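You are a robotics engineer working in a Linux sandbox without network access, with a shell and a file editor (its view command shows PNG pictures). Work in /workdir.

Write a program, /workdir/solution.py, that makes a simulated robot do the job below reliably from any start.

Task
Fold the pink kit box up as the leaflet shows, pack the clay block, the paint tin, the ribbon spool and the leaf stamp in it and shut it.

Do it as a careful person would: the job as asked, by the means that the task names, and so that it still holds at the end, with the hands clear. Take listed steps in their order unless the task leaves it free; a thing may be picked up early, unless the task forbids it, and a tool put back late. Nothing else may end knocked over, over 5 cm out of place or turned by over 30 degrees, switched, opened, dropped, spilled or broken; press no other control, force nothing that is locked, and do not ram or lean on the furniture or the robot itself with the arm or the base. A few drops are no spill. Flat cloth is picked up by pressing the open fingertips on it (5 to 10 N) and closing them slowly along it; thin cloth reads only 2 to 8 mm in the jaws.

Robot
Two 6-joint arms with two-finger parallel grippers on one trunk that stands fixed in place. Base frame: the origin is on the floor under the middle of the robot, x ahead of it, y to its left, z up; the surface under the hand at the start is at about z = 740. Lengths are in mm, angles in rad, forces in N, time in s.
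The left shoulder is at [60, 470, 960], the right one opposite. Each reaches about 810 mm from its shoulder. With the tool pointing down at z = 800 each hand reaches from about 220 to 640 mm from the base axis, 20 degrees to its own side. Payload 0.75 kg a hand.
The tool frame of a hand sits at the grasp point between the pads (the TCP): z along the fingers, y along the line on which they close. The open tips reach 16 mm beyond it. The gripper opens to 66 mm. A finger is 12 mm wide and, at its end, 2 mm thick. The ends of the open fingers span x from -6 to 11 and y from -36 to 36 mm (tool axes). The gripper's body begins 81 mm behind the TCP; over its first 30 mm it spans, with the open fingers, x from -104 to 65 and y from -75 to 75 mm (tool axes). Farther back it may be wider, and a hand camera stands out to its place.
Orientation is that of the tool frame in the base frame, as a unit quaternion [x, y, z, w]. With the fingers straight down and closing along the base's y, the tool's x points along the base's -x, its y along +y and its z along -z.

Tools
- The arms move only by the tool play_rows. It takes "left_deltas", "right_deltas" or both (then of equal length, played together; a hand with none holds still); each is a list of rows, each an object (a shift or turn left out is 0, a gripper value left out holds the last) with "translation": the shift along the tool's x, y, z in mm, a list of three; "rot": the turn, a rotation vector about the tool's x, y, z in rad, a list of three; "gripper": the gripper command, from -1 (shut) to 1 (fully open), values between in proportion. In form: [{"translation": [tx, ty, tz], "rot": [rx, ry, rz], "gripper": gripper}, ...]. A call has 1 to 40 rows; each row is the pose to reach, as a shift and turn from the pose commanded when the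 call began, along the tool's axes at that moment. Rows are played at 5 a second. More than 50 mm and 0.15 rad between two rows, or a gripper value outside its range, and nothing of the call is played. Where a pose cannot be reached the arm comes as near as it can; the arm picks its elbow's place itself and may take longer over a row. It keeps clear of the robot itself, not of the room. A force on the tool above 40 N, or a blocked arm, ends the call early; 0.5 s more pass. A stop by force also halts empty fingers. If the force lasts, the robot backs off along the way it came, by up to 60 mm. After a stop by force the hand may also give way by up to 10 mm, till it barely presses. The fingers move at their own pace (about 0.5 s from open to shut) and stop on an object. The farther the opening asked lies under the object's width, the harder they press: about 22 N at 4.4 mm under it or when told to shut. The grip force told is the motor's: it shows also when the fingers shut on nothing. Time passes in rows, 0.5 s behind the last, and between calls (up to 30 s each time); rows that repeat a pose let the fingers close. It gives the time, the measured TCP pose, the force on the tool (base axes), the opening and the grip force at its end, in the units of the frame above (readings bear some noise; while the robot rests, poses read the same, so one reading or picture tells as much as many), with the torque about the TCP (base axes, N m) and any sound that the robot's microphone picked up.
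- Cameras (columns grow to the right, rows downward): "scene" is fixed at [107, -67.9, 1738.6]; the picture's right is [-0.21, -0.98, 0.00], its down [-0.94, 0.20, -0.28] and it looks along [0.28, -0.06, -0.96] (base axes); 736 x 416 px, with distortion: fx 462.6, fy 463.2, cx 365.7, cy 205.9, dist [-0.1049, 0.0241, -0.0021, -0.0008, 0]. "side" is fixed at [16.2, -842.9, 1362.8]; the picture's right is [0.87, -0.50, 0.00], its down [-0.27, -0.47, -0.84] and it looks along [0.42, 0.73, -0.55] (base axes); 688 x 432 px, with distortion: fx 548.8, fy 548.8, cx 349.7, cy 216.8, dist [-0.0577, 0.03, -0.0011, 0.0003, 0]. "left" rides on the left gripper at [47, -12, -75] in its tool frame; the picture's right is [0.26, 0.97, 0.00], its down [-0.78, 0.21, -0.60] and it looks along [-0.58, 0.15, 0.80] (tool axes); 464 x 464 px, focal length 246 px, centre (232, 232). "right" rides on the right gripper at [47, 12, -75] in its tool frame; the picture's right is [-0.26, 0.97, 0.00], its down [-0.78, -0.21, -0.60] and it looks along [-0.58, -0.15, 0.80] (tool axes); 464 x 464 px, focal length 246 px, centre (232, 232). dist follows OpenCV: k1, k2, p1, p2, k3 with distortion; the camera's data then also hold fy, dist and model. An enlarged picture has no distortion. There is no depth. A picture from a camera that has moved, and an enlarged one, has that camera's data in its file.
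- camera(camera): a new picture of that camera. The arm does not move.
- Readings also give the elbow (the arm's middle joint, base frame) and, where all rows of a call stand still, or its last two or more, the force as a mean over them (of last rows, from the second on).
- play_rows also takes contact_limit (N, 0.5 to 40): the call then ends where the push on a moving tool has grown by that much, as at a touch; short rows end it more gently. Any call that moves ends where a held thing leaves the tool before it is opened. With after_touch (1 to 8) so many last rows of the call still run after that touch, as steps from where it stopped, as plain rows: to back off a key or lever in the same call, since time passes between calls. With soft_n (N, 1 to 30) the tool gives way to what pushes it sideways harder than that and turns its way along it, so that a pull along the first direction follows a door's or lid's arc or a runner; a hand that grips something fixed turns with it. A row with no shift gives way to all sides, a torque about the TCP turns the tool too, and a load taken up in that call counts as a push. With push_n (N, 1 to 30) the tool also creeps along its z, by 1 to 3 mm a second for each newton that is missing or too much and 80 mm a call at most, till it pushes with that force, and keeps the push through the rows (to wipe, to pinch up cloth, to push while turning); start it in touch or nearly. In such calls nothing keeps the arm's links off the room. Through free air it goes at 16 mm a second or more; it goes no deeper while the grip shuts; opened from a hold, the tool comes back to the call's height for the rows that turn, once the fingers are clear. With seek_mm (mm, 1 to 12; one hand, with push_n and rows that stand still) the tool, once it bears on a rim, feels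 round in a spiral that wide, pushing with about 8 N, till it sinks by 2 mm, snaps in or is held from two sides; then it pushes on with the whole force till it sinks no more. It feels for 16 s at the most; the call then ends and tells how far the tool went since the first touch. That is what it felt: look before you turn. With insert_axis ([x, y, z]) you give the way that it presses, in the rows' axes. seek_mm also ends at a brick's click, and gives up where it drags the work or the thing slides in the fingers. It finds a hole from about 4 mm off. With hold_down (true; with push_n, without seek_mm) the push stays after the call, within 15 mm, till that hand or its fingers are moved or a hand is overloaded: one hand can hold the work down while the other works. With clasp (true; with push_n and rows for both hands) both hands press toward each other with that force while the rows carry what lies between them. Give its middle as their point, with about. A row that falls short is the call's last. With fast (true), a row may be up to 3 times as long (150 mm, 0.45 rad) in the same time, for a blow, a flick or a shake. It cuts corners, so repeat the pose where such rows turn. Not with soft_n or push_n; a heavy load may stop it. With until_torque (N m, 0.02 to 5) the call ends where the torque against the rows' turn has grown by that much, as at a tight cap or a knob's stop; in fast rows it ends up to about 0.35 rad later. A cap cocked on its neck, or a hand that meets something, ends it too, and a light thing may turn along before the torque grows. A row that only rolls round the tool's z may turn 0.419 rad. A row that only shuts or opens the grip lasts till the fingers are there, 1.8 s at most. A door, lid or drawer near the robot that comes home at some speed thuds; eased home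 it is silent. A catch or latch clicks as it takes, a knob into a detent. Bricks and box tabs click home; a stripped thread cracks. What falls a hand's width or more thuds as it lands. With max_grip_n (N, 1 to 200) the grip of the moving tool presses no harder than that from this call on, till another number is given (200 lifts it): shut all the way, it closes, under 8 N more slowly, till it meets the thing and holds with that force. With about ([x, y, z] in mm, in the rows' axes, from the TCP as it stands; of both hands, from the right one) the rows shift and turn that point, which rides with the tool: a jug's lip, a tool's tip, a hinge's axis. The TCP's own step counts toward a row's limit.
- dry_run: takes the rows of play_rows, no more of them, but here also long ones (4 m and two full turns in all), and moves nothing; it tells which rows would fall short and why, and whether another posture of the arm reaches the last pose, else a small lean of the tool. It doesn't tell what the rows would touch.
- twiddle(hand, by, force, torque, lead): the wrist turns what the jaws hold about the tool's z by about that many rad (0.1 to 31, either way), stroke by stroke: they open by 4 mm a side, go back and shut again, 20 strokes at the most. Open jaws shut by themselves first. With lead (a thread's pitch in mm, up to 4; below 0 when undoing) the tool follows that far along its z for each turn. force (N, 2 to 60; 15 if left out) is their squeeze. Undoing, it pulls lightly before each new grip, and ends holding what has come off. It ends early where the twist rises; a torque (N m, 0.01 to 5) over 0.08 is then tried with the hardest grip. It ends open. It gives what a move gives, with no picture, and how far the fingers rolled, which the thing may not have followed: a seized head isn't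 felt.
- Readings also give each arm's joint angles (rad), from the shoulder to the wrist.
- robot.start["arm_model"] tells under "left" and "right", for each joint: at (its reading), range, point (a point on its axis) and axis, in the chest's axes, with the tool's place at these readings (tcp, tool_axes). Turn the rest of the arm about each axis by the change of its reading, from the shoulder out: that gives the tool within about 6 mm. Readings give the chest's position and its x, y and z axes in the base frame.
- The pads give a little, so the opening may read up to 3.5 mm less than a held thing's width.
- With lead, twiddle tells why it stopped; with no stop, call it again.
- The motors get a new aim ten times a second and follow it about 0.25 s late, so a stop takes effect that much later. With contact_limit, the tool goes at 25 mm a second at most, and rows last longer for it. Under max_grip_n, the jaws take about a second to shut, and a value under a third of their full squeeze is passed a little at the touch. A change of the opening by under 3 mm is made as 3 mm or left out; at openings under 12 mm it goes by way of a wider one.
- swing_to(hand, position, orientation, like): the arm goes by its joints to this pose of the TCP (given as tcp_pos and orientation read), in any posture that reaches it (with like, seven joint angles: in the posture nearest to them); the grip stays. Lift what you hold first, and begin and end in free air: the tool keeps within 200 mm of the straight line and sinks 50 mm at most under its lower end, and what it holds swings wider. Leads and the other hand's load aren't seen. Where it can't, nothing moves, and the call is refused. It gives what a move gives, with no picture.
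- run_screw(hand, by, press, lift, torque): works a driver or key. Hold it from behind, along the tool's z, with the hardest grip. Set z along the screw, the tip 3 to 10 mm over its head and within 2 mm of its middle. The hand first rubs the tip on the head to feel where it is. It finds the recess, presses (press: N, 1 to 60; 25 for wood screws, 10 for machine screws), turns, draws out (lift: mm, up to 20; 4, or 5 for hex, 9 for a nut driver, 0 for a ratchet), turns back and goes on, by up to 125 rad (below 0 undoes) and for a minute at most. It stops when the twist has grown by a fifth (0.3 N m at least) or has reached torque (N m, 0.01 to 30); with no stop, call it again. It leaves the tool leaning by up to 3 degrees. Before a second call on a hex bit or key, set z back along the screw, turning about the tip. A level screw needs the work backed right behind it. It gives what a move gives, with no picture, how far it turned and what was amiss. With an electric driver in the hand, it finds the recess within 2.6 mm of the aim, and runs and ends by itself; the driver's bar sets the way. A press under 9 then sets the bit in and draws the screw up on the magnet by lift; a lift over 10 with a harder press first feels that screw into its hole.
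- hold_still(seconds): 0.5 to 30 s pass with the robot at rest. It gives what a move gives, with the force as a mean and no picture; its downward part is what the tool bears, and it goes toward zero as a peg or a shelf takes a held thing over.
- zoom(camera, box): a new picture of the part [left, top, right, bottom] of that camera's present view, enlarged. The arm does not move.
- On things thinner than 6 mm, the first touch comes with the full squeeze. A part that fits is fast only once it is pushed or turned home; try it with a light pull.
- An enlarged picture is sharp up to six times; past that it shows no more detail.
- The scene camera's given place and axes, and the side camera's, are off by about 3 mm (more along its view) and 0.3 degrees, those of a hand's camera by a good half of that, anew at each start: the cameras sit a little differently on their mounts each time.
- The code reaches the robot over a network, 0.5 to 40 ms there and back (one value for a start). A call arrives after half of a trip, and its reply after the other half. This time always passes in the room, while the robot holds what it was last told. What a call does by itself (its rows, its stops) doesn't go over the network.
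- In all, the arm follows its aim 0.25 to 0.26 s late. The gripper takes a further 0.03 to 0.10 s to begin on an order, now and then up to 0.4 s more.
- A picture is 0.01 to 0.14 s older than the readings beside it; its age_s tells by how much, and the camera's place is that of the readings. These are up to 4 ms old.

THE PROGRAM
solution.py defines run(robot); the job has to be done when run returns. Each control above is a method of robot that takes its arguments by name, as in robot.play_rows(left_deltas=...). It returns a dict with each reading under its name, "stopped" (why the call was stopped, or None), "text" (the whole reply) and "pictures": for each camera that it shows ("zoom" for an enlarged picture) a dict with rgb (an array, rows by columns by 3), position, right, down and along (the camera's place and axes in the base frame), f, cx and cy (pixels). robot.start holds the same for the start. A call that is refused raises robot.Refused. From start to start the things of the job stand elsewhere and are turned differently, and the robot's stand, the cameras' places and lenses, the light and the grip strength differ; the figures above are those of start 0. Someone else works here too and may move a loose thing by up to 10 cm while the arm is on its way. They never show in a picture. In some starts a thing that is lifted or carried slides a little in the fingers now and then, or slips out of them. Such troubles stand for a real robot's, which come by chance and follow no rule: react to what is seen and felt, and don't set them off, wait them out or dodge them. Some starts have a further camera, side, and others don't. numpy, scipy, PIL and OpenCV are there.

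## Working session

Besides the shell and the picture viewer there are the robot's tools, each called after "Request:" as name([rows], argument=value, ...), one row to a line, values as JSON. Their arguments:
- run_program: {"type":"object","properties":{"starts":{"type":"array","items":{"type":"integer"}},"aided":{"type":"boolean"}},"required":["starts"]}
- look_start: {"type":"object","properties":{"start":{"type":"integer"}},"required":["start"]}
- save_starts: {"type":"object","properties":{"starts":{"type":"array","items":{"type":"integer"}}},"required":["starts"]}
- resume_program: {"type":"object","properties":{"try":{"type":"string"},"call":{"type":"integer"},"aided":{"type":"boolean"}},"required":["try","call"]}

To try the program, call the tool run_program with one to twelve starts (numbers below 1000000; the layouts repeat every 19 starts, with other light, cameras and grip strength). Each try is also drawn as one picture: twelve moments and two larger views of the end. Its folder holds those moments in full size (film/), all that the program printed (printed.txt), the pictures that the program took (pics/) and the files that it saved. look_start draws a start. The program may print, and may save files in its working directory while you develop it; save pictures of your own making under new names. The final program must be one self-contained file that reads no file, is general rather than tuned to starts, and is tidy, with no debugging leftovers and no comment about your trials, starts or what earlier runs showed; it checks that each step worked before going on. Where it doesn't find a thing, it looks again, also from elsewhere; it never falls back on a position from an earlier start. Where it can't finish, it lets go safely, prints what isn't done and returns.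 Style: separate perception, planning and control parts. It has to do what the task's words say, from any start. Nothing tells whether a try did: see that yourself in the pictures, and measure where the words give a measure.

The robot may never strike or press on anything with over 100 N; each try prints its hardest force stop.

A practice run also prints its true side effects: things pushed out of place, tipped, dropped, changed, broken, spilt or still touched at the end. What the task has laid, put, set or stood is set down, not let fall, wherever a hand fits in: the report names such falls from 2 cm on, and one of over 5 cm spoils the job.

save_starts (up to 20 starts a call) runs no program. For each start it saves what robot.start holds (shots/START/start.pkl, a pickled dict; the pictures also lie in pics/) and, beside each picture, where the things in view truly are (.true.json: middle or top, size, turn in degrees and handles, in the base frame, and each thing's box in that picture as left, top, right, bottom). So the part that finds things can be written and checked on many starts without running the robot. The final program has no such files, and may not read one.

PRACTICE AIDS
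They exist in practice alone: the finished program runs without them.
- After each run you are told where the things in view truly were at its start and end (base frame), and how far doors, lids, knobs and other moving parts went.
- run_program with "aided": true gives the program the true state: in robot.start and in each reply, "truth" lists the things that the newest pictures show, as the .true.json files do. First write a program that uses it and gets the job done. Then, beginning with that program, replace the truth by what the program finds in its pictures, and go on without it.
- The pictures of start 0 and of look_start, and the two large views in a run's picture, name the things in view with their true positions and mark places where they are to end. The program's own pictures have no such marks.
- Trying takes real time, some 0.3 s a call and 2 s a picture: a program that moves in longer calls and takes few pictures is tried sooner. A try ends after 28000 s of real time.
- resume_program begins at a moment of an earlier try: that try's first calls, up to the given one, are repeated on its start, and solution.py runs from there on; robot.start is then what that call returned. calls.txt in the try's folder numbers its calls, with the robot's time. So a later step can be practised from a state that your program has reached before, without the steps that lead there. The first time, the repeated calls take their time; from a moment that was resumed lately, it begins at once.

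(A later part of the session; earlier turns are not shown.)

```bash
cd /workdir && cat src/5_planning.py | head -420
```

```text
# ======================================================================== planning

HOME = {"left": Way(np.array([330.0, 290.0, 910.0]), tool_axes(heading(90)), OPEN),
        "right": Way(np.array([260.0, -380.0, 980.0]), tool_axes(heading(90)), OPEN)}
FINGERS = 2 * len(FINGER_BALLS)
BEST_SCORE = 24

# One way of doing a step: ways(subject) gives the hand's path for the box or thing as last seen.
Stroke = namedtuple("Stroke", "hand ways cost")
Plan = namedtuple("Plan", "score stroke spheres")


class Room:
    """What a hand must keep clear of. Its fingers may come up to what is touchable."""

    def __init__(self, solid, touchable=NOTHING):
        far = [[0.0, 0.0, 0.0]]
        self.for_fingers = cKDTree(np.vstack([solid, far]))
        self.for_body = cKDTree(np.vstack([solid, touchable, far]))

    def headroom(self, tips):
        """How far a thing that is held at these points stays above what lies below it."""
        points = self.for_body.data
        below = np.where(cdist(tips[:, :2], points[:, :2]) < 42, points[:, 2], TABLE_Z)
        return np.min(tips[:, 2] - below.max(1)) - 14

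    def clearance(self, centres, radii):
        """How far the spheres of some postures stay outside the margins, at the least."""
        fingers, body = centres[:, :FINGERS], centres[:, FINGERS:]
        chest = np.maximum(centres[..., 0] - CHEST, centres[..., 2] - 860)
        return min(np.min(np.minimum(chest - 15, WALL - 8 - centres @ ALONG) - radii),
                   np.min(self.for_fingers.query(fingers)[0] - radii[:, :FINGERS]),
                   np.min(np.minimum(self.for_body.query(body)[0], body[..., 2] - TABLE_Z) - radii[:, FINGERS:]) - 6)


def standing(cloud):
    return cloud[cloud[:, 2] > TABLE_Z + 7]


def apart(one, other):
    """How far two arms' spheres stay outside their margin."""
    (a, a_radii), (b, b_radii) = one, other
    return np.min(cdist(a.reshape(-1, 3), b.reshape(-1, 3)) - a_radii.reshape(-1, 1) - b_radii.ravel()) - 15


def feasible(arms, strokes, subject, room):
    """The strokes that can be reached and keep clear, best first."""
    plans = []
    for stroke in strokes:
        ways = stroke.ways(subject)
        ways = ways[:-1:1 + len(ways) // 14] + ways[-1:]
        if not all(comfortable(inverse(stroke.hand, way.tip - way.R @ TIP, way.R)) for way in ways):
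            continue
        try:
            rows = [Row(arms[stroke.hand].joints(way.tip, way.R), way.gap, NO_FORCE) for way in ways]
        except Trouble:
            continue
        q = np.array([row.q for row in rows])
        slack = min(np.min(q - JOINT_LOW), np.min(JOINT_HIGH - q))
        spheres = arms[stroke.hand].spheres(rows)
        clearance = room.clearance(*spheres)
        if slack > 0 and clearance > 0:
            plans.append(Plan(min(clearance, 12) + 40 * min(slack, 0.3) - stroke.cost, stroke, spheres))
    return sorted(plans, key=lambda plan: -plan.score)


def best(plans):
    if not plans:
        raise NoRoom("no hand finds room for this step")
    return plans[0].stroke


def best_pair(firsts, seconds):
    """The best two plans, for different hands, that keep clear of each other."""
    pair, best_score = None, -np.inf
    for first, second in itertools.product(firsts[:30], seconds):
        if first.stroke.hand != second.stroke.hand and first.score + second.score + 15 > best_score:
            gap = apart(first.spheres, second.spheres)
            score = first.score + second.score + min(gap, 30) / 2
            if gap > 0 and score > best_score:
                pair, best_score = (first.stroke, second.stroke), score
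    if pair is None:
        raise NoRoom("the two hands find no room for this step")
    return pair


def route(arm, goal, room, other, laden=False):
    """Rows that take a hand to a goal through free air, or None."""
    start, others = arm.goal._replace(push=NO_FORCE), other.spheres([other.aim])

    def least(rows):
        spheres = arm.spheres(rows)
        lowest = np.min(spheres[0][..., 2] - spheres[1]) - TABLE_Z
        tips = spheres[0][:, [0, FINGERS // 2]].mean(1)
        return min(room.clearance(*spheres), apart(spheres, others), room.headroom(tips) if laden else lowest - 10)

    last = Row(arm.joints(goal.tip, goal.R), goal.gap, NO_FORCE)
    needed = min(5, least([arm.aim]) - 1, least([last]) - 1)
    home = arm.joints(HOME[arm.hand].tip, HOME[arm.hand].R)
    for stops, rise in itertools.product(([], [home]), (0, 15, 30, 50, 80, 120)):
        top = max(min(start.tip[2], goal.tip[2]) + rise, 0)
        try:
            up, down = (way._replace(tip=way.tip + max(top - way.tip[2], 0) * UP) for way in (start, goal))
            rows, descent = arm.line([up]), arm.line([goal], down)
            for q in stops + [arm.joints(down.tip, down.R)]:
                rows += arm.sweep(rows[-1].q, q, goal.gap)
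        except Trouble:
            continue
        if least(rows + descent) >= needed:
            return rows + descent
    return None


# ---- strokes on the box. A crease that was bent by some angle springs back about half way.

HOLD_FORCE, EDGE_FORCE, PLANT_FORCE = 21.0, 14.0, 6.0
LIFTED_REST, BACK_REST = 14, 24  # where the back wall comes to rest under the lid's weight, once lifted and once upright
LEANS = (0, 10, -10, 20, -20, 30, -30)


def spring_back(bent):
    return 0.53 * max(bent - 7, 0)


def crease_moment(length, bent):
    """What a crease takes on its first bending, in N mm. It gives way at about 20 degrees."""
    return length * np.interp(bent, (0, 20, 30, 60, 90, 130, 175), (0, 2.4, 2.25, 1.5, 1.25, 1.9, 2.7))


def swing(out, inward, degrees):
    return np.cos(np.radians(degrees)) * out + np.sin(np.radians(degrees)) * inward


def by_pad(pad, closing, R, gap, push=NO_FORCE, step=ROW_SHIFT):
    """The way that brings the tip of the finger behind `closing` to a point."""
    jaw = R[:, 1] * np.sign(R[:, 1] @ closing)
    return Way(pad + jaw * gap / 2, R, gap, push, step)


def press_ways(box, spot, closing, pitch, lean, flip):
    """Shut fingers come down on a spot of the flat card and press."""
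    R = tool_axes(box.R @ heading(closing), pitch, lean, flip)
    tip = box.at(*spot, CARD + 6 * abs(R[2, 0]))
    return [Way(tip + 62 * UP, R, 0), Way(tip + 8 * UP, R, 0, step=20), Way(tip, R, 0, -HOLD_FORCE * UP, 5)]


def postures(ways, hands, cost=0.0, most=45, **fixed):
    """All the ways of holding shut fingers for a stroke, tilted by no more than `most`."""
    tilts = ((0, 0), (15, 0), (30, 0), (0, 20), (0, -20), (25, 20), (25, -20), (40, 0), (36, 24), (36, -24))
    return [Stroke(hand, partial(ways, closing=closing, pitch=pitch, lean=lean, flip=flip, **fixed),
                   cost + pitch / 10 + abs(lean) / 6)
            for hand, closing, (pitch, lean), flip in itertools.product(hands, range(0, 360, 45), tilts, (1, -1))
            if np.hypot(pitch, lean) <= most]


def presses(hands, spots):
    """All the ways of pressing on one of the spots, which are (u, v, cost)."""
    return [stroke for *spot, cost in spots for stroke in postures(press_ways, hands, cost, spot=spot)]


def holding_spots(panel, lifted, us, vs):
    """Spots on a panel to hold it against a lift and a push at the point `lifted` beyond its edge.

    A spot costs the more, the easier the panel would tip up or turn about it.
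    """
    edges = np.array([PANELS[panel].outline.min(0), PANELS[panel].outline.max(0)])
    beside = (edges[0] < lifted) & (lifted < edges[1])
    leverage = {spot: np.min(np.abs(edges - spot) / np.abs(edges - lifted)) for spot in itertools.product(us, vs)}
    return [(*spot, 40 * max(0.35 - share, 0) + np.abs(np.subtract(spot, lifted)) @ beside / 6)
            for spot, share in leverage.items() if share > 0.2]


def raise_ways(box, name, size, last, along, lean, twist, flip, gap=26):
    """One finger gets under a flat panel and bends it over to the angle `last`.

    The fingertip stands on the table with one corner against the card's edge. It leans so that
    this corner lifts the edge, and turns so that its other corner goes under the card.
    size is the panel's width out of the hinge, the hinge's length, and the finger's lever.
    """
    (hinge, out, up), (width, length, lever) = box.crease(name), size
    hinge, angle = hinge + along * np.cross(up, out), box.angles[name]

    def way(radial, height, pitch, lean=0.0, yaw=0.0, push=NO_FORCE, step=6, gap=OPEN):
        R = turn(up, -yaw * twist) @ tool_axes(-out, pitch, lean, flip)
        pad = hinge + (radial + 6 * abs(R[:, 0] @ out)) * out + (height - CARD / 2 + 6 * abs(R[2, 0])) * up
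        return by_pad(pad, -out, R, gap, push, step)

    if angle < 45:
        edge, planted = -EDGE_FORCE * out, -PLANT_FORCE * up
        ways = [way(width + 7, 66, 4, 0, 6), way(width + 7, 8, 4, 0, 6, step=20), way(width + 6, 0, 4, 0, 6, planted),
                way(width, 0, 4, 0, 6, edge + planted, 3), way(width, 0, 4, 0, 6, edge + planted * 0.7)._replace(feel=(-out,))]
        ways += [way(width, 0, 4, lean * twist, 6, edge + planted * 0.7) for lean in (5, 10, 15)]
        ways += [way(width - pitch / 10, 0, pitch, 15 * twist, yaw, edge * 0.9 + planted * 0.7)
                 for pitch, yaw in ((7, -1), (12, -8), (18, -8), (24, -8), (30, -8))]
        radius = min(width, 88)
        for bent in steps(4, 32 if width < 60 else 44, 4):
            radial, height = width - radius + radius * np.cos(np.radians(bent)), radius * np.sin(np.radians(bent))
            lift = max(crease_moment(length, bent * radius / width) - 11 * height, 0) / radial
            ways.append(way(radial - 3.5, height - 4, 30, 15 * twist, -8, lift * up - 11 * out))
        ways[-1] = ways[-1]._replace(folds={name: np.degrees(np.arctan2(height, radial))})
    else:
        ways = [way(width + 6, 66, 4, lean), way(width + 6, 24, 22, lean, step=20)]
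    first = 40
    for bent in np.r_[first, steps(first, last, 8)]:
        point = swing(out, up, bent) * (lever + np.interp(bent, (first, 62), (4, 0))) + swing(out, up, bent - 90) * CARD / 2
        push = swing(out, up, max(bent, 62) + 90) * crease_moment(length, bent) / lever
        settled = np.interp(bent, (first, 75), (0, 1)) if angle < 45 else 1
        ways.append(way(point @ out, point @ up + CARD / 2, np.interp(bent, (first, 90), (30, 12)),
                        15 * twist + settled * (lean - 15 * twist), -8 * (1 - settled), push,
                        gap=np.interp(bent, (first, 90, 135, 160), (OPEN, gap, gap, 0))))
    ways[-1] = ways[-1]._replace(firm=(unit(push),))
    for bent in steps(last, min(spring_back(last) - 15, 50), 22):
        point = swing(out, up, bent) * lever
        ways.append(way(point @ out + 2, point @ up + 3, 10, lean, step=20, gap=max(gap, 40)))
    clear = max(width * np.cos(np.radians(spring_back(last))) + 10, point @ out + 2)
    return ways + [way(clear, 30, 4, lean, step=20), way(clear, width + 18, 4, lean, step=25)]


def ear_ways(box, name, last, along, lean, flip):
    """The fingers take an ear from above, `along` from its hinge, and turn it in to the angle `last`."""
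    hinge, out, inward = box.crease(name)
    rise = np.cross(out, inward) * np.sign(np.cross(out, inward) @ UP)

    def way(bent, gap, lift=0.0, step=8):
        y = flip * swing(out, inward, bent + 90)
        z = swing(-rise, swing(out, inward, bent), lean)
        return Way(hinge + along * swing(out, inward, bent) + (lift - 9) * rise, np.column_stack([np.cross(y, z), y, z]),
                   gap, step=step)

    first, rest = box.angles[name], spring_back(last)
    return ([way(first, 28, 55), way(first, 28, step=15), way(first, 0), way(first, 0)]
            + [way(bent, 0) for bent in np.r_[steps(first, last, 7), last, steps(last, rest, 14)]]
            + [way(rest, 26), way(rest, 26), way(rest, 26, 55, 20)])


def flank(R, direction, depth):
    """How far shut fingers stand out from their tips in a level direction, up to `depth` above the tips."""
    length = depth / -R[2, 2]
    x, y = np.abs(direction @ R[:, :2])
    return max(6 * x + 2 * y, (6 + length / 4) * x + (2 + length * 0.37) * y - length * direction @ R[:, 2])


def tuck_ways(box, name, closing, pitch, lean, flip):
    """Shut fingers push an ear round till it lies flat against the inside of its wall."""
    hinge, out, inward = box.crease(name)
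    R = tool_axes(box.R @ heading(closing), pitch, lean, flip)

    def way(bent, force=0.0, rise=0.0, step=9):
        normal = swing(out, inward, bent + 90)
        tip = hinge + 31 * swing(out, inward, bent) - (flank(R, normal, 14) + CARD / 2) * normal + (8 + rise) * UP
        return Way(tip, R, 0, force * normal, step)

    first = -18
    flat = way(178, 9)._replace(firm=(inward,))
    return ([way(first, rise=42), way(first, step=15)] + [way(bent, 3) for bent in steps(first, 170, 12)]
            + [flat, flat] + [way(bent, step=15) for bent in steps(178, 66, 20)] + [way(66, rise=42, step=20)])


def astride(inner, outer, lean, flip):
    """The way that has one fingertip at each of two points."""
    span = inner - outer
    pitch = np.degrees(np.arcsin(unit(span)[2]))
    return Way((inner + outer) / 2, tool_axes(unit(span * [1, 1, 0]), pitch, lean, flip), np.linalg.norm(span))


def prop_ways(box, along, lean, flip):
    """One finger presses on the base while the other stands the right-hand wall upright."""
    def way(height, gap, pitch, push=NO_FORCE, step=5):
        R = tool_axes(box.v, pitch, lean, flip)
        return by_pad(box.at(along, -52, CARD + height + 6 * abs(R[2, 0])), -box.v, R, gap, push, step)

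    pressing = -HOLD_FORCE * UP
    return ([way(62, OPEN, -3), way(8, OPEN, -3, step=20), way(0, OPEN, -3, pressing)]
            + [way(0, gap, pitch, pressing) for gap, pitch in zip(steps(OPEN, 40.5, 4.3), steps(-3, -10, 1.2))])


def roll_ways(box, along, lean, flip):
    """One finger rolls the front wall's top over the ears.

    The other first stands the left-hand wall upright, then goes round the corner and backs the front wall.
    """
    def touch(front, top, inner, lever):
        """The finger's place (u, z) on the inner wall, and the direction in which it pushes there."""
        out, up = np.eye(2)
        normal = swing(out, up, front + top + inner + 90)
        point = [91.5, CARD / 2] + 48.5 * swing(out, up, front) + 7 * swing(out, up, front + top)
        return point + lever * swing(out, up, front + top + inner) - (3 + 4 * abs(normal[0]) * (inner < 26)) * normal, normal

    def way(bends, v, span, tilt, force):
        (u, z), normal = touch(*bends)
        push = force * (normal[0] * box.u * (bends[2] < 26) + normal[1] * UP)
        pad = box.at(u, v, z)
        return astride(pad, pad + box.R @ span, tilt, flip)._replace(push=push, step=7, firm=EVERY_WAY)

    def at_side(bends, v, outer_v, tilt, force):
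        u, z = touch(*bends)[0]
        return way(bends, v, [np.clip(74 - u, -24, 10), outer_v - v, np.clip(38 - z, -44, -16)], tilt, force)

    top, inner = (max(box.angles[name], 4) for name in ("top", "inner"))
    front = box.angles["front"]
    ways = [at_side((bent, top, inner, 28), 71, 114, along, 3) for bent in np.r_[front, steps(front, 84, 10)]]
    beside = ways[0]._replace(tip=ways[0].tip + 14 * unit(box.u - UP), push=NO_FORCE, firm=(), step=20)
    ways = [beside._replace(tip=beside.tip + 45 * UP + 25 * box.u), beside._replace(tip=beside.tip + 25 * box.u), beside] + ways
    ways += [at_side((84, top, inner, 28), v, v + 43, along, 3) for v in steps(71, 44, 9)]
    ways += [at_side((91, bent, 12, np.interp(bent, (40, 92), (28, 34))), 44, 87, np.interp(bent, (20, 90), (along, -10)), 9)
             for bent in np.r_[12, steps(12, 92, 14)]]
    ways += [way((91, 94, 24, 36), 44, [64 * np.cos(angle), 64 * np.sin(angle), -15], np.interp(angle, (0, 1.3), (lean, -10)), 9)
             for angle in np.radians(np.linspace(75, 0, 6))]
    for bent in (26, 36):
        reach = 93 - touch(90, 94, bent, 37)[0][0]
        ways.append(way((90, 94, bent, 37), 44, [reach, 0, -0.25 * reach], lean, 10))

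    def squeeze(u, z, gap, pitch, force):
        return Way(box.at(u, 44, z), tool_axes(-box.u, pitch, lean, flip), gap, -force * UP, 4)

    ways += [squeeze(76, z, 37, pitch, 12)._replace(firm=EVERY_WAY) for z, pitch in ((20, 8), (15, 4), (11, 2), (8, 0))]
    return ways + [squeeze(80, 8, 28, 0, 6), squeeze(84, 8, 18, 0, 3), squeeze(87, 8, 8, 0, 0)] + [squeeze(88, 8, 0, 0, 0)] * 3


def seat_ways(box, along, lean, flip, u=87.0):
    """Shut fingers press on top of the rolled wall, which drives its tabs into their slots."""
    R, top = tool_axes(box.v, lean, 0, flip), box.at(u, along, 52)
    return [Way(top + 24 * UP, R, 0), Way(top + 7 * UP, R, 0, step=9, firm=(box.u,)), Way(top, R, 0, -10 * UP, 4),
            Way(top, R, 0, -22 * UP), Way(top, R, 0, -22 * UP), Way(top, R, 0), Way(top + 24 * UP, R, 0, step=12)]


def wall_grip_ways(box, along, lean, flip):
    """The fingers take the rolled front wall from above."""
    R, tip = tool_axes(box.u, 0, lean, flip), box.at(88, along, 28)
    return [Way(tip + 50 * UP, R, 34), Way(tip, R, 34, step=15), Way(tip, R, 0), Way(tip, R, 0)]


def lid_lift_ways(box, along, lean, flip, last):
    """The fingers take the right-hand wing and lift the lid by it, which bends the back wall to `last`."""
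    def way(bent, gap, rise=0.0, step=14):
        R, t = box.bent({"back": bent}).frames()["lid"]
        pivot = R @ (np.array([along, -82.5, CARD / 2]) + 28 * swing(-np.eye(3)[1], UP, box.angles["wing-"])) + t
        axes = turn(box.v, lean * bent / last) @ tool_axes(box.v, 0, 0, flip)
        return Way(pivot + (8 - rise) * axes[:, 2], axes, gap, step=step)

    first = box.angles["back"]
    return ([way(first, 30, 50), way(first, 30), way(first, 0), way(first, 0)]
            + [way(bent, 0) for bent in np.r_[steps(first, last, 6), last, steps(last, LIFTED_REST, 12)]]
            + [way(LIFTED_REST, 30)] * 2 + [way(LIFTED_REST, 30, 55, 20)])


def on_lid(box, back, lid, along, lean, flip, closing, force=4.0):
    """Shut fingers push the lid's end from outside: their flank on its edge while it is low, then their tips on its face."""
    slope = back + lid
    R, t = box.bent({"back": back, "lid": lid}).frames()["lid"]
    tilt = np.interp(slope, (20, 90, 135, 180), (16, 24, 24, 20))
    axes = turn(box.v, -tilt) @ turn(box.u, lean) @ tool_axes(box.R @ heading(closing), 0, 0, flip)
    touching = max(slope, 90 - tilt + (14 if closing else 20))
    inward, outward = swing(box.u, -UP, touching), swing(box.u, -UP, touching + 90)
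    tip = R @ [-314, along, 0] + t + np.interp(slope, (20, 60), (34, 25)) * inward
    return Way(tip + np.abs(outward @ axes[:, :2]) @ [6, 2] * outward, axes, 0, -force * outward, 14)


def lid_ways(box, last, **hand):
    """Shut fingers push the lid from behind: the back wall rises, and then the lid bends over to `last`."""
    back, lid = box.angles["back"], box.angles["lid"]
    bends = [(bent, np.interp(bent, (back, 90), (lid, lid + 10))) for bent in np.r_[back, steps(back, 90, 8)]]
    ways = [on_lid(box, *bend, **hand) for bend in bends + [(90, bent) for bent in steps(lid + 10, last, 6)]]
    behind = ways[0]._replace(tip=ways[0].tip - 22 * unit(ways[0].push), push=NO_FORCE, step=20)
    return [behind._replace(tip=behind.tip + np.interp(back + lid, (30, 110), (80, 15)) * UP), behind] + ways


def back_ways(box, **hand):
    """The back wall is pushed upright by the lid, and let down again."""
    *up, upright = lid_ways(box, 12, **hand)
    down = [on_lid(box, bent, 0, force=0, **hand) for bent in steps(90, BACK_REST - 4, 10)]
    behind = down[-1]._replace(tip=down[-1].tip - 15 * box.u)
    return (up + [upright._replace(folds={"back": 90, "lid": 10})] + down
            + [behind, behind._replace(tip=behind.tip + 80 * UP, step=20)])


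def shut_ways(box, **hand):
    """The lid is bent over till its flap is in the box, pressed shut, and let go in the last four ways."""
    shut = on_lid(box, 90, 90, force=0, **hand)
    return (lid_ways(box, 84, **hand) + [shut._replace(push=-10 * UP, step=6)]
            + [shut._replace(tip=shut.tip + rise * UP, step=step) for rise, step in ((0, 9), (20, 5), (60, 25))])


def shoehorn_ways(box, along, lean, flip):
    """One finger presses on the front wall's top, and the flap slides into the box down the back of the other."""
    R = turn(box.v, 29) @ turn(box.u, lean) @ tool_axes(box.u, 0, 0, flip)
    on_top = by_pad(box.at(86.5, along, 53 + 6 * abs(R[2, 0])), -box.u, R, 9, step=4)
    return [on_top._replace(tip=on_top.tip + 30 * UP), on_top._replace(tip=on_top.tip + 8 * UP, step=9, firm=(box.u,)),
            on_top._replace(push=-16 * UP), on_top, on_top._replace(tip=on_top.tip - 60 * R[:, 2] + 15 * box.u, step=12)]


def vantages(hand, points, facing):
    """Places from which a hand's camera looks down on one of the points, turned about that far."""
    def ways(_, point, R):
        return [Way(point + 120 * UP + 45 * unit(R[:, 0] * [1, 1, 0]), R, OPEN)]

    return [Stroke(hand, partial(ways, point=point, R=tool_axes(heading(90 + facing + closing), pitch, lean)),
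                   (abs(pitch) + abs(lean - 10) + abs(closing)) / 8)
            for point, closing, pitch, lean in itertools.product(points, (-15, 0, 15), (0, 20, -20), (0, 20, -20))]


def towing(stroke, goal):
    """A stroke that goes on, with its last hold, till the box is at the goal."""
    def ways(box):
        return stroke.ways(box) + [stroke.ways(between(box, goal, part))[-1] for part in (0.5, 1)]

    return stroke._replace(ways=ways)


def variants(ways, alongs, leans=LEANS, hands=HANDS, **fixed):
    """All the ways of making a stroke, the later places along the hinge costing more."""
    return [Stroke(hand, partial(ways, along=along, lean=lean, flip=flip, **fixed), abs(lean) / 4 + rank)
            for hand, (rank, along), lean, flip in itertools.product(hands, enumerate(alongs), leans, (1, -1))]


def raisings(name, alongs, **fixed):
    return [stroke for twist in (1, -1)
            for stroke in variants(raise_ways, alongs, (0, 15 * twist), name=name, twist=twist, **fixed)]
```

```bash
cd /workdir && sed -n 421,680p src/5_planning.py
```

```text
# ---- two hands on the box

# What two hands are to do together: one of the strokes, which takes the folds through the stages,
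# and one of the holds. With `close`, the holding fingers may touch standing card.
Work = namedtuple("Work", "strokes holds stages close", defaults=(False,))


def pair_up(arms, work, box, obstacles):
    """The best stroke and hold for some work."""
    clouds = [box.bent(stage).cloud() for stage in [{}] + work.stages]
    upright = standing(np.vstack(clouds))
    if np.any((upright[:, 0] < CHEST + 2) & (upright[:, 2] > TABLE_Z + 20)):
        raise NoRoom("the card would meet the robot's chest")
    still = clouds[0][np.linalg.norm(clouds[-1] - clouds[0], axis=1) < 15]
    workers = feasible(arms, work.strokes, box, Room(obstacles, still))
    hands = {OTHER[plan.stroke.hand] for plan in workers[:30]}
    room = Room(obstacles, upright) if work.close else Room(np.vstack([obstacles, upright]))
    return best_pair(workers, feasible(arms, [hold for hold in work.holds if hold.hand in hands], box, room))


def side_work(mark):
    name, sign = "side" + mark, SIGN[mark]
    u = 40 if sign > 0 else 0
    spots = holding_spots("base", (u, 134 * sign), (-40, 0, 40), (-10 * sign, -25 * sign, -38 * sign))
    return Work(raisings(name, (-u * sign,), size=(48, 177, 38), last=130), presses(HANDS, spots), [{name: 65}])


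def front_ear_work(mark):
    name, sign = "front ear" + mark, SIGN[mark]
    spots = [(u, -sign * v, 0) for u in (0, -30, -60) for v in (20, 50)]
    return Work(variants(ear_ways, (40,), LEANS[:5], name=name, last=138), presses(HANDS, spots), [{name: 70}])


def front_work():
    spots = holding_spots("base", (140, 0), (-35, -15, 5, 25), (-40, 0, 40))
    return Work(raisings("front", (0,), size=(101.5, 173, 38), last=92, gap=OPEN), presses(HANDS, spots), [{"front": 44}])


def roll_work():
    return Work(variants(roll_ways, (-35, -28, -42), (0, 10), ["left"]),
                variants(prop_ways, (-15, -30, -45), LEANS[:5], ["right"]), [TRAY], close=True)


def back_ear_work(mark):
    name, sign = "back ear" + mark, SIGN[mark]
    spots = [(u, -sign * v, 0) for u in (40, 10, -170, -200) for v in (20, 50)]
    return Work(postures(tuck_ways, HANDS, most=30, name=name), presses(HANDS, spots), [{name: 92}])


def wing_work(mark):
    name, sign = "wing" + mark, SIGN[mark]
    spots = holding_spots("lid", (-205, 124 * sign), (-185, -205, -225), (0, -12 * sign, -26 * sign))
    return Work(raisings(name, (-21 * sign,), size=(41.3, 160, 31), last=170), presses(HANDS, spots), [{name: 88}])


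def flap_work():
    spots = [(u, v, abs(v + 20) / 8) for u in (-190, -210, -230) for v in (-40, -20, 0, 20)]
    return Work(raisings("flap", (30, 0), size=(40, 160, 30), last=150), presses(HANDS, spots), [{"flap": 76}])


def lid_work(strokes, last):
    spots = [(u, v, 0) for u in (20, 40) for v in (20, 40)]
    return Work(strokes, presses(["left"], spots), [{"back": bent} for bent in steps(0, last, 20)])


def lid_pushes(ways):
    return [stroke for closing in (0, 90) for stroke in variants(ways, (0, -25, 25), LEANS, ["right"], closing=closing)]


def shut_work():
    return Work(lid_pushes(shut_ways), variants(shoehorn_ways, (30, 0, 50), LEANS[:5], ["left"]),
                [{"back": 90, "lid": 70}], close=True)


# ---- where the box lies for the work

TRAY = {"side+": 89, "side-": 89, "front ear+": 90, "front ear-": 90, "front": 90, "top": 86, "inner": 93}
WALLS_UP = {"side+": 64, "side-": 64, "front ear+": 70, "front ear-": 70}

# A place: the box as it arrives there, and the spots (u, v) beside it that the fingers need.
Place = namedtuple("Place", "box spots")
PLACES = SIDES_PLACE, FRONT_PLACE, BACK_PLACE, PACK_PLACE = (
    Place(box_on_table(192, 333, 45), [(0, -152), (40, 152)]),
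    Place(box_on_table(224, 284, 45, WALLS_UP), [(212, 0)]),
    Place(box_on_table(398, 317, 45, TRAY), [(-205, -142), (-205, 142)]),
    Place(box_on_table(282, 295, 60, TRAY | {"back ear+": 92, "back ear-": 92, "wing+": 88, "wing-": 88, "flap": 76}), []))
NUDGES = ((0, 0, 0), (10, -10, 0), (-10, 10, 0), (0, 0, 5), (0, 0, -5), (-12, -8, 0), (12, 8, 0))
SLIDE_SPOTS = {"left": [("front", 120, 60), ("base", 70, 70), ("base", 45, 35), ("inner", 160, 40)],
               "right": [("side-", -30, -100), ("side-", 30, -100), ("base", -50, -40), ("back", -110, -30)]}


def around(place, box):
    """The box at a place, and then a little off it."""
    return [box.moved(*(place.box.origin + along * ALONG + across * ACROSS)[:2], place.box.yaw + twist)
            for along, across, twist in NUDGES]


def lies_at(box, goal, shift, twist):
    return np.linalg.norm(goal.origin - box.origin) < shift and abs(twist_to(box, goal)) < twist


def swept_by(box, goal, place):
    """The points that the box and the fingers pass over on the way to a goal at a place, and from there on."""
    later = [p for p in itertools.dropwhile(lambda p: p is not place, PLACES)]
    stops = [box, goal] + [p.box for p in later[1:]]
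    clouds = [between(start.bent(end.angles), end, part).cloud()
              for start, end in zip(stops, stops[1:]) for part in np.linspace(0, 1, 6)]
    return np.vstack(clouds + [stop.at(*spot) for stop, p in zip(stops[1:], later) for spot in p.spots])


def plan_place(arms, work, place, box, obstacles):
    """Where at a place the box is to lie so that there is room for some work."""
    for goal in around(place, box):
        with contextlib.suppress(NoRoom):
            pair_up(arms, work, goal, obstacles)
            return goal
    raise NoRoom("the box finds no place with room for this step")


def dragged(paths):
    """The paths of two pressing hands, kept in step and drawing along their way."""
    shifts = {hand: ways[-1].tip - ways[0].tip for hand, ways in paths.items()}
    lengths = {hand: max(np.linalg.norm(shift), 5) for hand, shift in shifts.items()}
    count = max(lengths.values()) // 12 + 2
    return {hand: [way._replace(push=way.push + 0.35 * HOLD_FORCE * shifts[hand] / lengths[hand],
                                step=lengths[hand] / count + 0.01) for way in ways] for hand, ways in paths.items()}


def plan_slide(arms, box, goal, room):
    """Strokes with which both hands press on the flat card and slide it to a goal."""
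    flat = [name for name, (R, _) in box.frames().items() if R[2, 2] > 0.997]
    spots = {hand: [(u, v, rank) for rank, (panel, u, v) in enumerate(SLIDE_SPOTS[hand]) if panel in flat] for hand in HANDS}
    return best_pair(*(feasible(arms, [towing(press, goal) for press in presses([hand], spots[hand])], box, room)
                       for hand in HANDS))


# ---- strokes on the things

HOVER, TAKING_SLACK, LEAVING_SLACK, SWEEP_MARGIN = 72.0, 22.0, 9.0, 9.0
Grip = namedtuple("Grip", "closing pitch lean flip")  # closing counts from the thing's length


def grip_width(thing, grip):
    return thing.kind.size[0 if grip.closing % 180 == 0 else 1]


def grip_ways(thing, grip, slack, rise):
    """Down around a thing, with the fingers `slack` wider than it."""
    R = tool_axes(heading(thing.yaw + grip.closing), *grip[1:])
    gap = min(OPEN, grip_width(thing, grip) + slack)
    tip = thing.foot + (4 + 6 * abs(R[2, 0]) + gap / 2 * abs(R[2, 1])) * UP
    return [Way(tip + rise * UP, R, gap), Way(tip + 24 * UP, R, gap, step=20), Way(tip, R, gap, step=8)]


def putting_ways(thing, grip):
    """Down with a thing till it stands."""
    *above, down = (way._replace(gap=0) for way in grip_ways(thing, grip, 0, 40 if thing.foot[2] == TABLE_Z else HOVER))
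    return above + [down, down._replace(push=-2 * UP)]


def leaving_ways(thing, grip):
    high, low, down = grip_ways(thing, grip, LEAVING_SLACK, HOVER)
    return [down] * 3 + [low._replace(step=10), high]


def grips(thing):
    closings = range(0, 360, 30) if thing.kind.round else (90, 270) if thing.kind.size[0] > 56 else range(0, 360, 90)
    pitches = (0,) if thing.kind.round else (0, 8, -8)
    return [Grip(closing, pitch, lean, 1)
            for closing, pitch, lean in itertools.product(closings, pitches, LEANS + (38, -38))]


def grip_cost(thing, grip):
    return abs(grip.lean) / 4 + abs(grip.pitch) + (grip_width(thing, grip) > min(thing.kind.size[:2])) * 3


def best_transfer(arms, thing, targets, room):
    """A stroke that takes the thing, its grip, and the target where the same grip sets it down.

    targets are pairs of the thing as it is to lie and the cost of that.
    """
    def stroke(hand, grip, slack, cost):
        return Stroke(hand, partial(grip_ways, grip=grip, slack=slack, rise=HOVER), cost)

    takes = feasible(arms, [stroke(hand, grip, TAKING_SLACK, grip_cost(thing, grip))
                            for hand in HANDS for grip in grips(thing)], thing, room)
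    choice, best_score = None, -np.inf
    for take in takes[:12]:
        grip = take.stroke.ways.keywords["grip"]
        for target, cost in sorted(targets, key=lambda pair: pair[1]):
            cost += abs((target.yaw - thing.yaw + 180) % 360 - 180) / 60
            if take.score + BEST_SCORE - cost > best_score + 1:
                for put in feasible(arms, [stroke(take.stroke.hand, grip, LEAVING_SLACK, cost)], target, room):
                    if take.score + put.score > best_score:
                        choice, best_score = (take.stroke, grip, target), take.score + put.score
    if choice is None:
        raise NoRoom(f"no hand can take the {thing.name} to its place")
    return choice


def plan_transfer(arms, thing, targets, box, others):
    """Like best_transfer, but by way of a stop that both hands reach where no hand can go straight there."""
    room = Room(np.vstack([others, standing(box.cloud())]))
    try:
        return best_transfer(arms, thing, targets, room)
    except NoRoom:
        for stop in stops(thing, box, others)[:12]:
            with contextlib.suppress(NoRoom):
                first = best_transfer(arms, thing, turned(stop, 0), room)
                best_transfer(arms, first[2], targets, room)
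                return first
        raise


def turned(thing, cost):
    return [(thing._replace(yaw=thing.yaw + twist), cost) for twist in range(-180, 180, 30)]


def table_spots(spacing):
    return [on_table(along, across) for along in np.arange(-40, WALL - 55, spacing)
            for across in np.arange(TABLE_EDGE + 40, 640, spacing)]


def gaps_to(points, spots):
    return cKDTree(np.vstack([points, [[0, 0, 0]]])[:, :2]).query(np.array(spots)[:, :2])[0]


def parking_spots(thing, swept, others):
    """Places on the table, within reach, that are clear of what the box will sweep and of other things."""
    spots = table_spots(12)
    rooms = np.minimum(gaps_to(swept, spots) - SWEEP_MARGIN - 7, gaps_to(others, spots) - 12) - thing.radius
    reaches = cdist(spots, list(SHOULDER.values())).min(1)
    costs = cdist(spots, [thing.foot])[:, 0] / 25 - np.minimum(rooms, 20) / 4 + np.maximum(reaches - 620, 0) / 10
    return [target for spot, room, reach, cost in zip(spots, rooms, reaches, costs)
            if room > 0 and reach < 730 and spot[0] > CHEST + 100
            for target in turned(thing._replace(foot=spot), cost)]


def stops(thing, box, others):
    """Places on the bare table or the middle of the flat card, those nearest to both shoulders first."""
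    spots, card = table_spots(28), box.cloud()
    clear = gaps_to(np.vstack([others, standing(card)]), spots) > thing.radius + 25
    bare = gaps_to(card, spots) > thing.radius + 10
    on_card = np.abs(box.local(np.array(spots))[:, :2] - [40, 0]).max(1) < 55
    spots = [np.r_[spot[:2], box.floor(spot)] for spot, good in zip(spots, clear & (bare | on_card)) if good and spot[0] > CHEST + 100]
    return [thing._replace(foot=spot) for spot in sorted(spots, key=lambda spot: cdist([spot], list(SHOULDER.values())).max())]


def packing_spots(thing, box, others):
    """Places in the quarters of the tray that are still free."""
    targets = []
    for u, v, du, dv in itertools.product((-42, 28), (-38, 38), (0, -7, 7), (0, -6, 6)):
        for twist in range(0, 360, 30 if thing.kind.size[0] < 56 else 90):
            target = thing._replace(foot=box.at(u + du, v + dv, CARD), yaw=box.yaw + twist)
            room = min(box.room_left(target), gaps_to(others, target.cloud()).min() - 4)
            if room > 4:
                targets.append((target, np.hypot(du, dv) / 6 - min(room, 12) / 2))
    return targets
```

```bash
cd /workdir && cat src/4_control.py
```

```text
# ========================================================================= control

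STIFFNESS = np.array([190, 350, 280, 65, 120, 50.0])  # of the joints, N m / rad
BRACING = 0.5                                        # the share of a push that the other hand takes
LOAD_FRICTION = 0.7                                  # the share of a load by which a lifting shoulder's friction grows
MOST_LEAD = 15.0                                     # how far a hand aims beyond its way at the most
ROW_SHIFT, ROW_TURN = 42.0, 0.13                     # the most that one row moves

# A place for the fingertips, with the force that they are to exert there, the row length on the way
# to it, the directions in which they must truly get there, those in which they feel for the work,
# and the folds that the hand's camera must show there. A Row is the same in joint angles.
Way = namedtuple("Way", "tip R gap push step firm feel folds", defaults=(NO_FORCE, ROW_SHIFT, (), (), None))
EVERY_WAY = tuple(np.eye(3))
Row = namedtuple("Row", "q gap push planted", defaults=(False,))


def friction_band(q):
    """How far each joint's command must lead it, when moving back and when moving forth."""
    reach = UPPER_ARM[0] * np.cos(q[1]) + UPPER_ARM[2] * np.sin(q[1]) + FOREARM * np.sin(q[1] + q[2])
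    return (np.array([-4, -9 - 0.077 * reach, -16, -5, -6.5, -6]) / 1000,
            np.array([3, -4, 3.5, 5, 6.5, 6]) / 1000)


class Arm:
    """One arm: its readings, their errors, and the commands that make up for soft joints."""

    def __init__(self, hand, belief, reply):
        self.hand, self.belief = hand, belief
        self.read(reply)
        self.aim = Row(self.q, OPEN, NO_FORCE)
        self.lose_track()

    def read(self, reply):
        self.q = np.delete(reply[self.hand + "_joint angles"], 2)
        self.tcp = np.array(reply[self.hand + "_tcp_pos"])
        self.R = Rotation.from_quat(reply[self.hand + "_orientation"]).as_matrix()
        self.gap = reply[self.hand + "_finger_gap"]

    def lose_track(self):
        """A stop has set the command to about where the arm reads."""
        self.loaded, self.lead = self.q, np.zeros(6)
        self.aim = Row(self.q, self.aim.gap, NO_FORCE)
        self.tracked = False

    def corrected(self, q, tcp, R):
        error = self.belief.hand_error(self.hand, q)
        R = spin(error[3:]) @ R
        return tcp + error[:3] + R @ TIP, R

    @property
    def tip(self):
        """Where the fingertips truly are."""
        return self.corrected(self.q, self.tcp, self.R)[0]

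    @property
    def goal(self):
        """Where the fingertips were last sent."""
        return Way(*self.corrected(self.aim.q, *forward(self.hand, self.aim.q)[:2]), self.aim.gap, self.aim.push)

    def joints(self, tip, R):
        """The joint readings at which the hand truly has this pose."""
        q = inverse(self.hand, tip - R @ TIP, R)
        for _ in range(2):
            if q is not None:
                error = self.belief.hand_error(self.hand, q)
                q = inverse(self.hand, tip - R @ TIP - error[:3], spin(-error[3:]) @ R)
        if q is None:
            raise Trouble(f"the {self.hand} hand cannot reach {np.round(tip)}")
        return q

    def spheres(self, rows):
        """Centres and radii of the spheres that hold the hand and forearm, for each row."""
        faults = self.belief.mean[self.belief.index[self.hand]]
        centres, radii = zip(*(balls(self.hand, row.q + faults[:6], row.gap) for row in rows))
        return np.array(centres) + faults[8:11], np.array(radii)

    def line(self, ways, start=None):
        """Rows that lead the fingertips along straight lines through the ways."""
        rows, last = [], start or self.goal
        for way in ways:
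            twist = rotvec(last.R.T @ way.R)
            count = int(max(1, np.ceil(np.linalg.norm(way.tip - last.tip) / way.step),
                            np.ceil(np.linalg.norm(twist) / ROW_TURN), np.ceil(abs(way.gap - last.gap) / 22),
                            np.ceil(np.linalg.norm(way.push - last.push) / 5)))
            for part in np.arange(1, count + 1) / count:
                q = self.joints(last.tip + part * (way.tip - last.tip), last.R @ spin(part * twist))
                rows.append(Row(q, last.gap + part * (way.gap - last.gap), last.push + part * (way.push - last.push)))
            last = way
        return rows

    def sweep(self, start, end, gap):
        """Rows that turn all joints evenly from one posture to another."""
        poses = [forward(self.hand, q) for q in np.linspace(start, end, 9)]
        pace = max(max(np.linalg.norm(b.tcp - a.tcp) / ROW_SHIFT, np.linalg.norm(rotvec(a.R.T @ b.R)) / ROW_TURN)
                   for a, b in zip(poses, poses[1:]))
        return [Row(q, gap, NO_FORCE) for q in np.linspace(start, end, int(8 * pace) + 2)[1:]]

    def commands(self, rows):
        """Joint commands, with the gap as a seventh value, led by what friction and the push will cost."""
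        commands = [np.r_[self.loaded + self.lead, self.aim.gap]]
        for row in rows:
            posture = forward(self.hand, row.q)
            wrench = np.r_[row.push, np.cross(posture.R @ TIP, row.push)]
            loaded = row.q + posture.jacobian.T @ wrench / 1000 / STIFFNESS
            low, high = friction_band(row.q)
            low[1] = min(low[1] + LOAD_FRICTION * (loaded[1] - row.q[1]), high[1] - 0.01)
            moving = np.clip((loaded - self.loaded) / 0.002, -1, 1) * (not row.planted)
            self.lead = np.clip(self.lead + np.abs(moving) * (np.where(moving > 0, high, low) - self.lead), low, high)
            self.aim, self.loaded = row, loaded
            commands.append(np.r_[loaded + self.lead, row.gap])
        return np.array(commands)

    def strides(self, commands):
        """The step between each two commands, as a share of the longest row allowed."""
        poses = [forward(self.hand, command) for command in commands]
        return [max(np.linalg.norm(b.tcp - a.tcp) / 48, np.linalg.norm(rotvec(a.R.T @ b.R)) / 0.144)
                for a, b in zip(poses, poses[1:])]

    def deltas(self, commands):
        """All commands after the first, as rows for play_rows."""
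        origin, *poses = (forward(self.hand, command) for command in commands)
        return [{"translation": (origin.R.T @ (pose.tcp - origin.tcp)).tolist(),
                 "rot": rotvec(origin.R.T @ pose.R).tolist(),
                 "gripper": float(np.clip(2 * command[6] / OPEN - 1, -1, 1))}
                for pose, command in zip(poses, commands[1:])]


class Rig:
    """Both arms and the cameras."""

    def __init__(self, robot, belief):
        self.robot = robot
        self.arms = {hand: Arm(hand, belief, robot.start) for hand in HANDS}
        self.clicks = 0

    def take(self, reply):
        self.clicks += sum(line.count("click") for line in reply["text"].splitlines() if line.startswith("heard"))
        for arm in self.arms.values():
            arm.read(reply)
        return reply

    def play(self, paths, **options):
        """Play rows for one hand or both."""
        count = max(map(len, paths.values()))
        commands = {hand: self.arms[hand].commands(rows + rows[-1:] * (count - len(rows)))
                    for hand, rows in paths.items()}
        splits = np.ceil(np.max([self.arms[hand].strides(commands[hand]) for hand in paths], 0) + 1e-6)
        moments = np.concatenate([[0]] + [steps(i, i + 1, 1 / split + 1e-9) for i, split in enumerate(splits)])
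        for first in range(0, len(moments) - 1, 40):
            deltas = {hand + "_deltas": self.arms[hand].deltas(np.column_stack(
                [np.interp(moments[first:first + 41], range(count + 1), column) for column in commands[hand].T]))
                for hand in paths}
            try:
                reply = self.take(self.robot.play_rows(**deltas, **options))
                fault = reply["stopped"] or ("out of reach" in reply["text"] and "a pose was out of reach")
            except self.robot.Refused as refusal:
                fault = str(refusal)
            if fault:
                for hand in paths:
                    self.arms[hand].lose_track()
                raise (Slipped if "left the tool" in fault else Trouble)(f"a move ended early: {fault}")

    def move(self, ways, **options):
        """Lead the fingertips of one hand or both along straight lines."""
        self.play({hand: self.arms[hand].line(path) for hand, path in ways.items()}, **options)

    def stroke(self, hand, ways, holder=None, shows=None):
        """One hand makes a stroke while the other, if it holds the work down, braces against it.

        The hand aims beyond its firm ways by as much as it takes to get there.
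        shows(shot, folds) judges the pictures that are taken on the way.
        """
        arm, bracing = self.arms[hand], self.arms[holder or OTHER[hand]]
        hold, held_at = bracing.aim._replace(push=bracing.aim.push * UP, planted=True), bracing.tip
        lead, beyond = np.zeros(3), np.zeros(3)

        def send(path):
            rows = arm.line([way._replace(tip=way.tip + beyond + lead * bool(way.firm)) for way in path])
            holding = [hold._replace(push=hold.push - BRACING * row.push * [1, 1, 0]) for row in rows]
            self.play({hand: rows, holder: holding} if holder else {hand: rows})

        while ways:
            count = next((i + 1 for i, way in enumerate(ways) if way.firm or way.feel or way.folds), len(ways))
            path, last, ways = ways[:count], ways[count - 1], ways[count:]
            lead = lead * (count == 1)
            for _ in range(3):
                try:
                    send(path)
                except Slipped:
                    if count > 1:
                        raise
                    continue
                miss = last.tip + beyond + (bracing.tip - held_at) * [1, 1, 0] - arm.tip
                miss = sum((axis * (miss @ axis) for axis in last.firm), np.zeros(3))
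                lead, path = np.clip(lead + 0.6 * np.clip(miss, -8, 8), -MOST_LEAD, MOST_LEAD), [last]
                if np.linalg.norm(miss) < (4 if ways and ways[0].firm else 2.5):
                    break
            for direction in last.feel:
                beyond, held_at = direction * np.clip((arm.tip - last.tip) @ direction, 0, 7), bracing.tip
            if last.folds and not shows(self.shoot(hand), last.folds):
                raise Trouble(f"the card did not follow the {hand} hand")

    def rest(self, seconds):
        self.take(self.robot.hold_still(seconds=seconds))

    def lift_off(self, *hands, gap=None):
        """The hands ease off, open to the gap if one is given, and rise from the work."""
        paths = {}
        for hand in hands:
            arm = self.arms[hand]
            there = arm.goal._replace(tip=arm.tip, push=NO_FORCE)
            opened = there._replace(gap=gap or there.gap)
            rise = max(TABLE_Z + 74 - there.tip[2], 20) * UP
            paths[hand] = [there, opened, opened, opened._replace(tip=there.tip + rise, step=20)]
        self.move(paths, max_grip_n=200)

    def regain_track(self, hand):
        """Give the arm an absolute command, from which later rows can be reckoned. Needs free air."""
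        arm = self.arms[hand]
        low, high = friction_band(arm.q)
        q = arm.q + (low + high) / 2
        pose = forward(hand, q)
        self.take(self.robot.swing_to(hand=hand, position=pose.tcp.tolist(),
                                      orientation=Rotation.from_matrix(pose.R).as_quat().tolist(),
                                      like=np.insert(q, 2, 0.0).tolist()))
        arm.lead = np.clip(q - arm.q, low, high)
        arm.loaded = q - arm.lead
        arm.aim, arm.tracked = Row(arm.loaded, arm.aim.gap, NO_FORCE), True

    def shoot(self, camera):
        view = View(self.robot.camera(camera=camera)["pictures"][camera])
        if camera in HANDS:
            return Shot(camera, view, self.arms[camera].q, self.arms[camera].tcp)
        return Shot(camera, view, None, view.origin)
```

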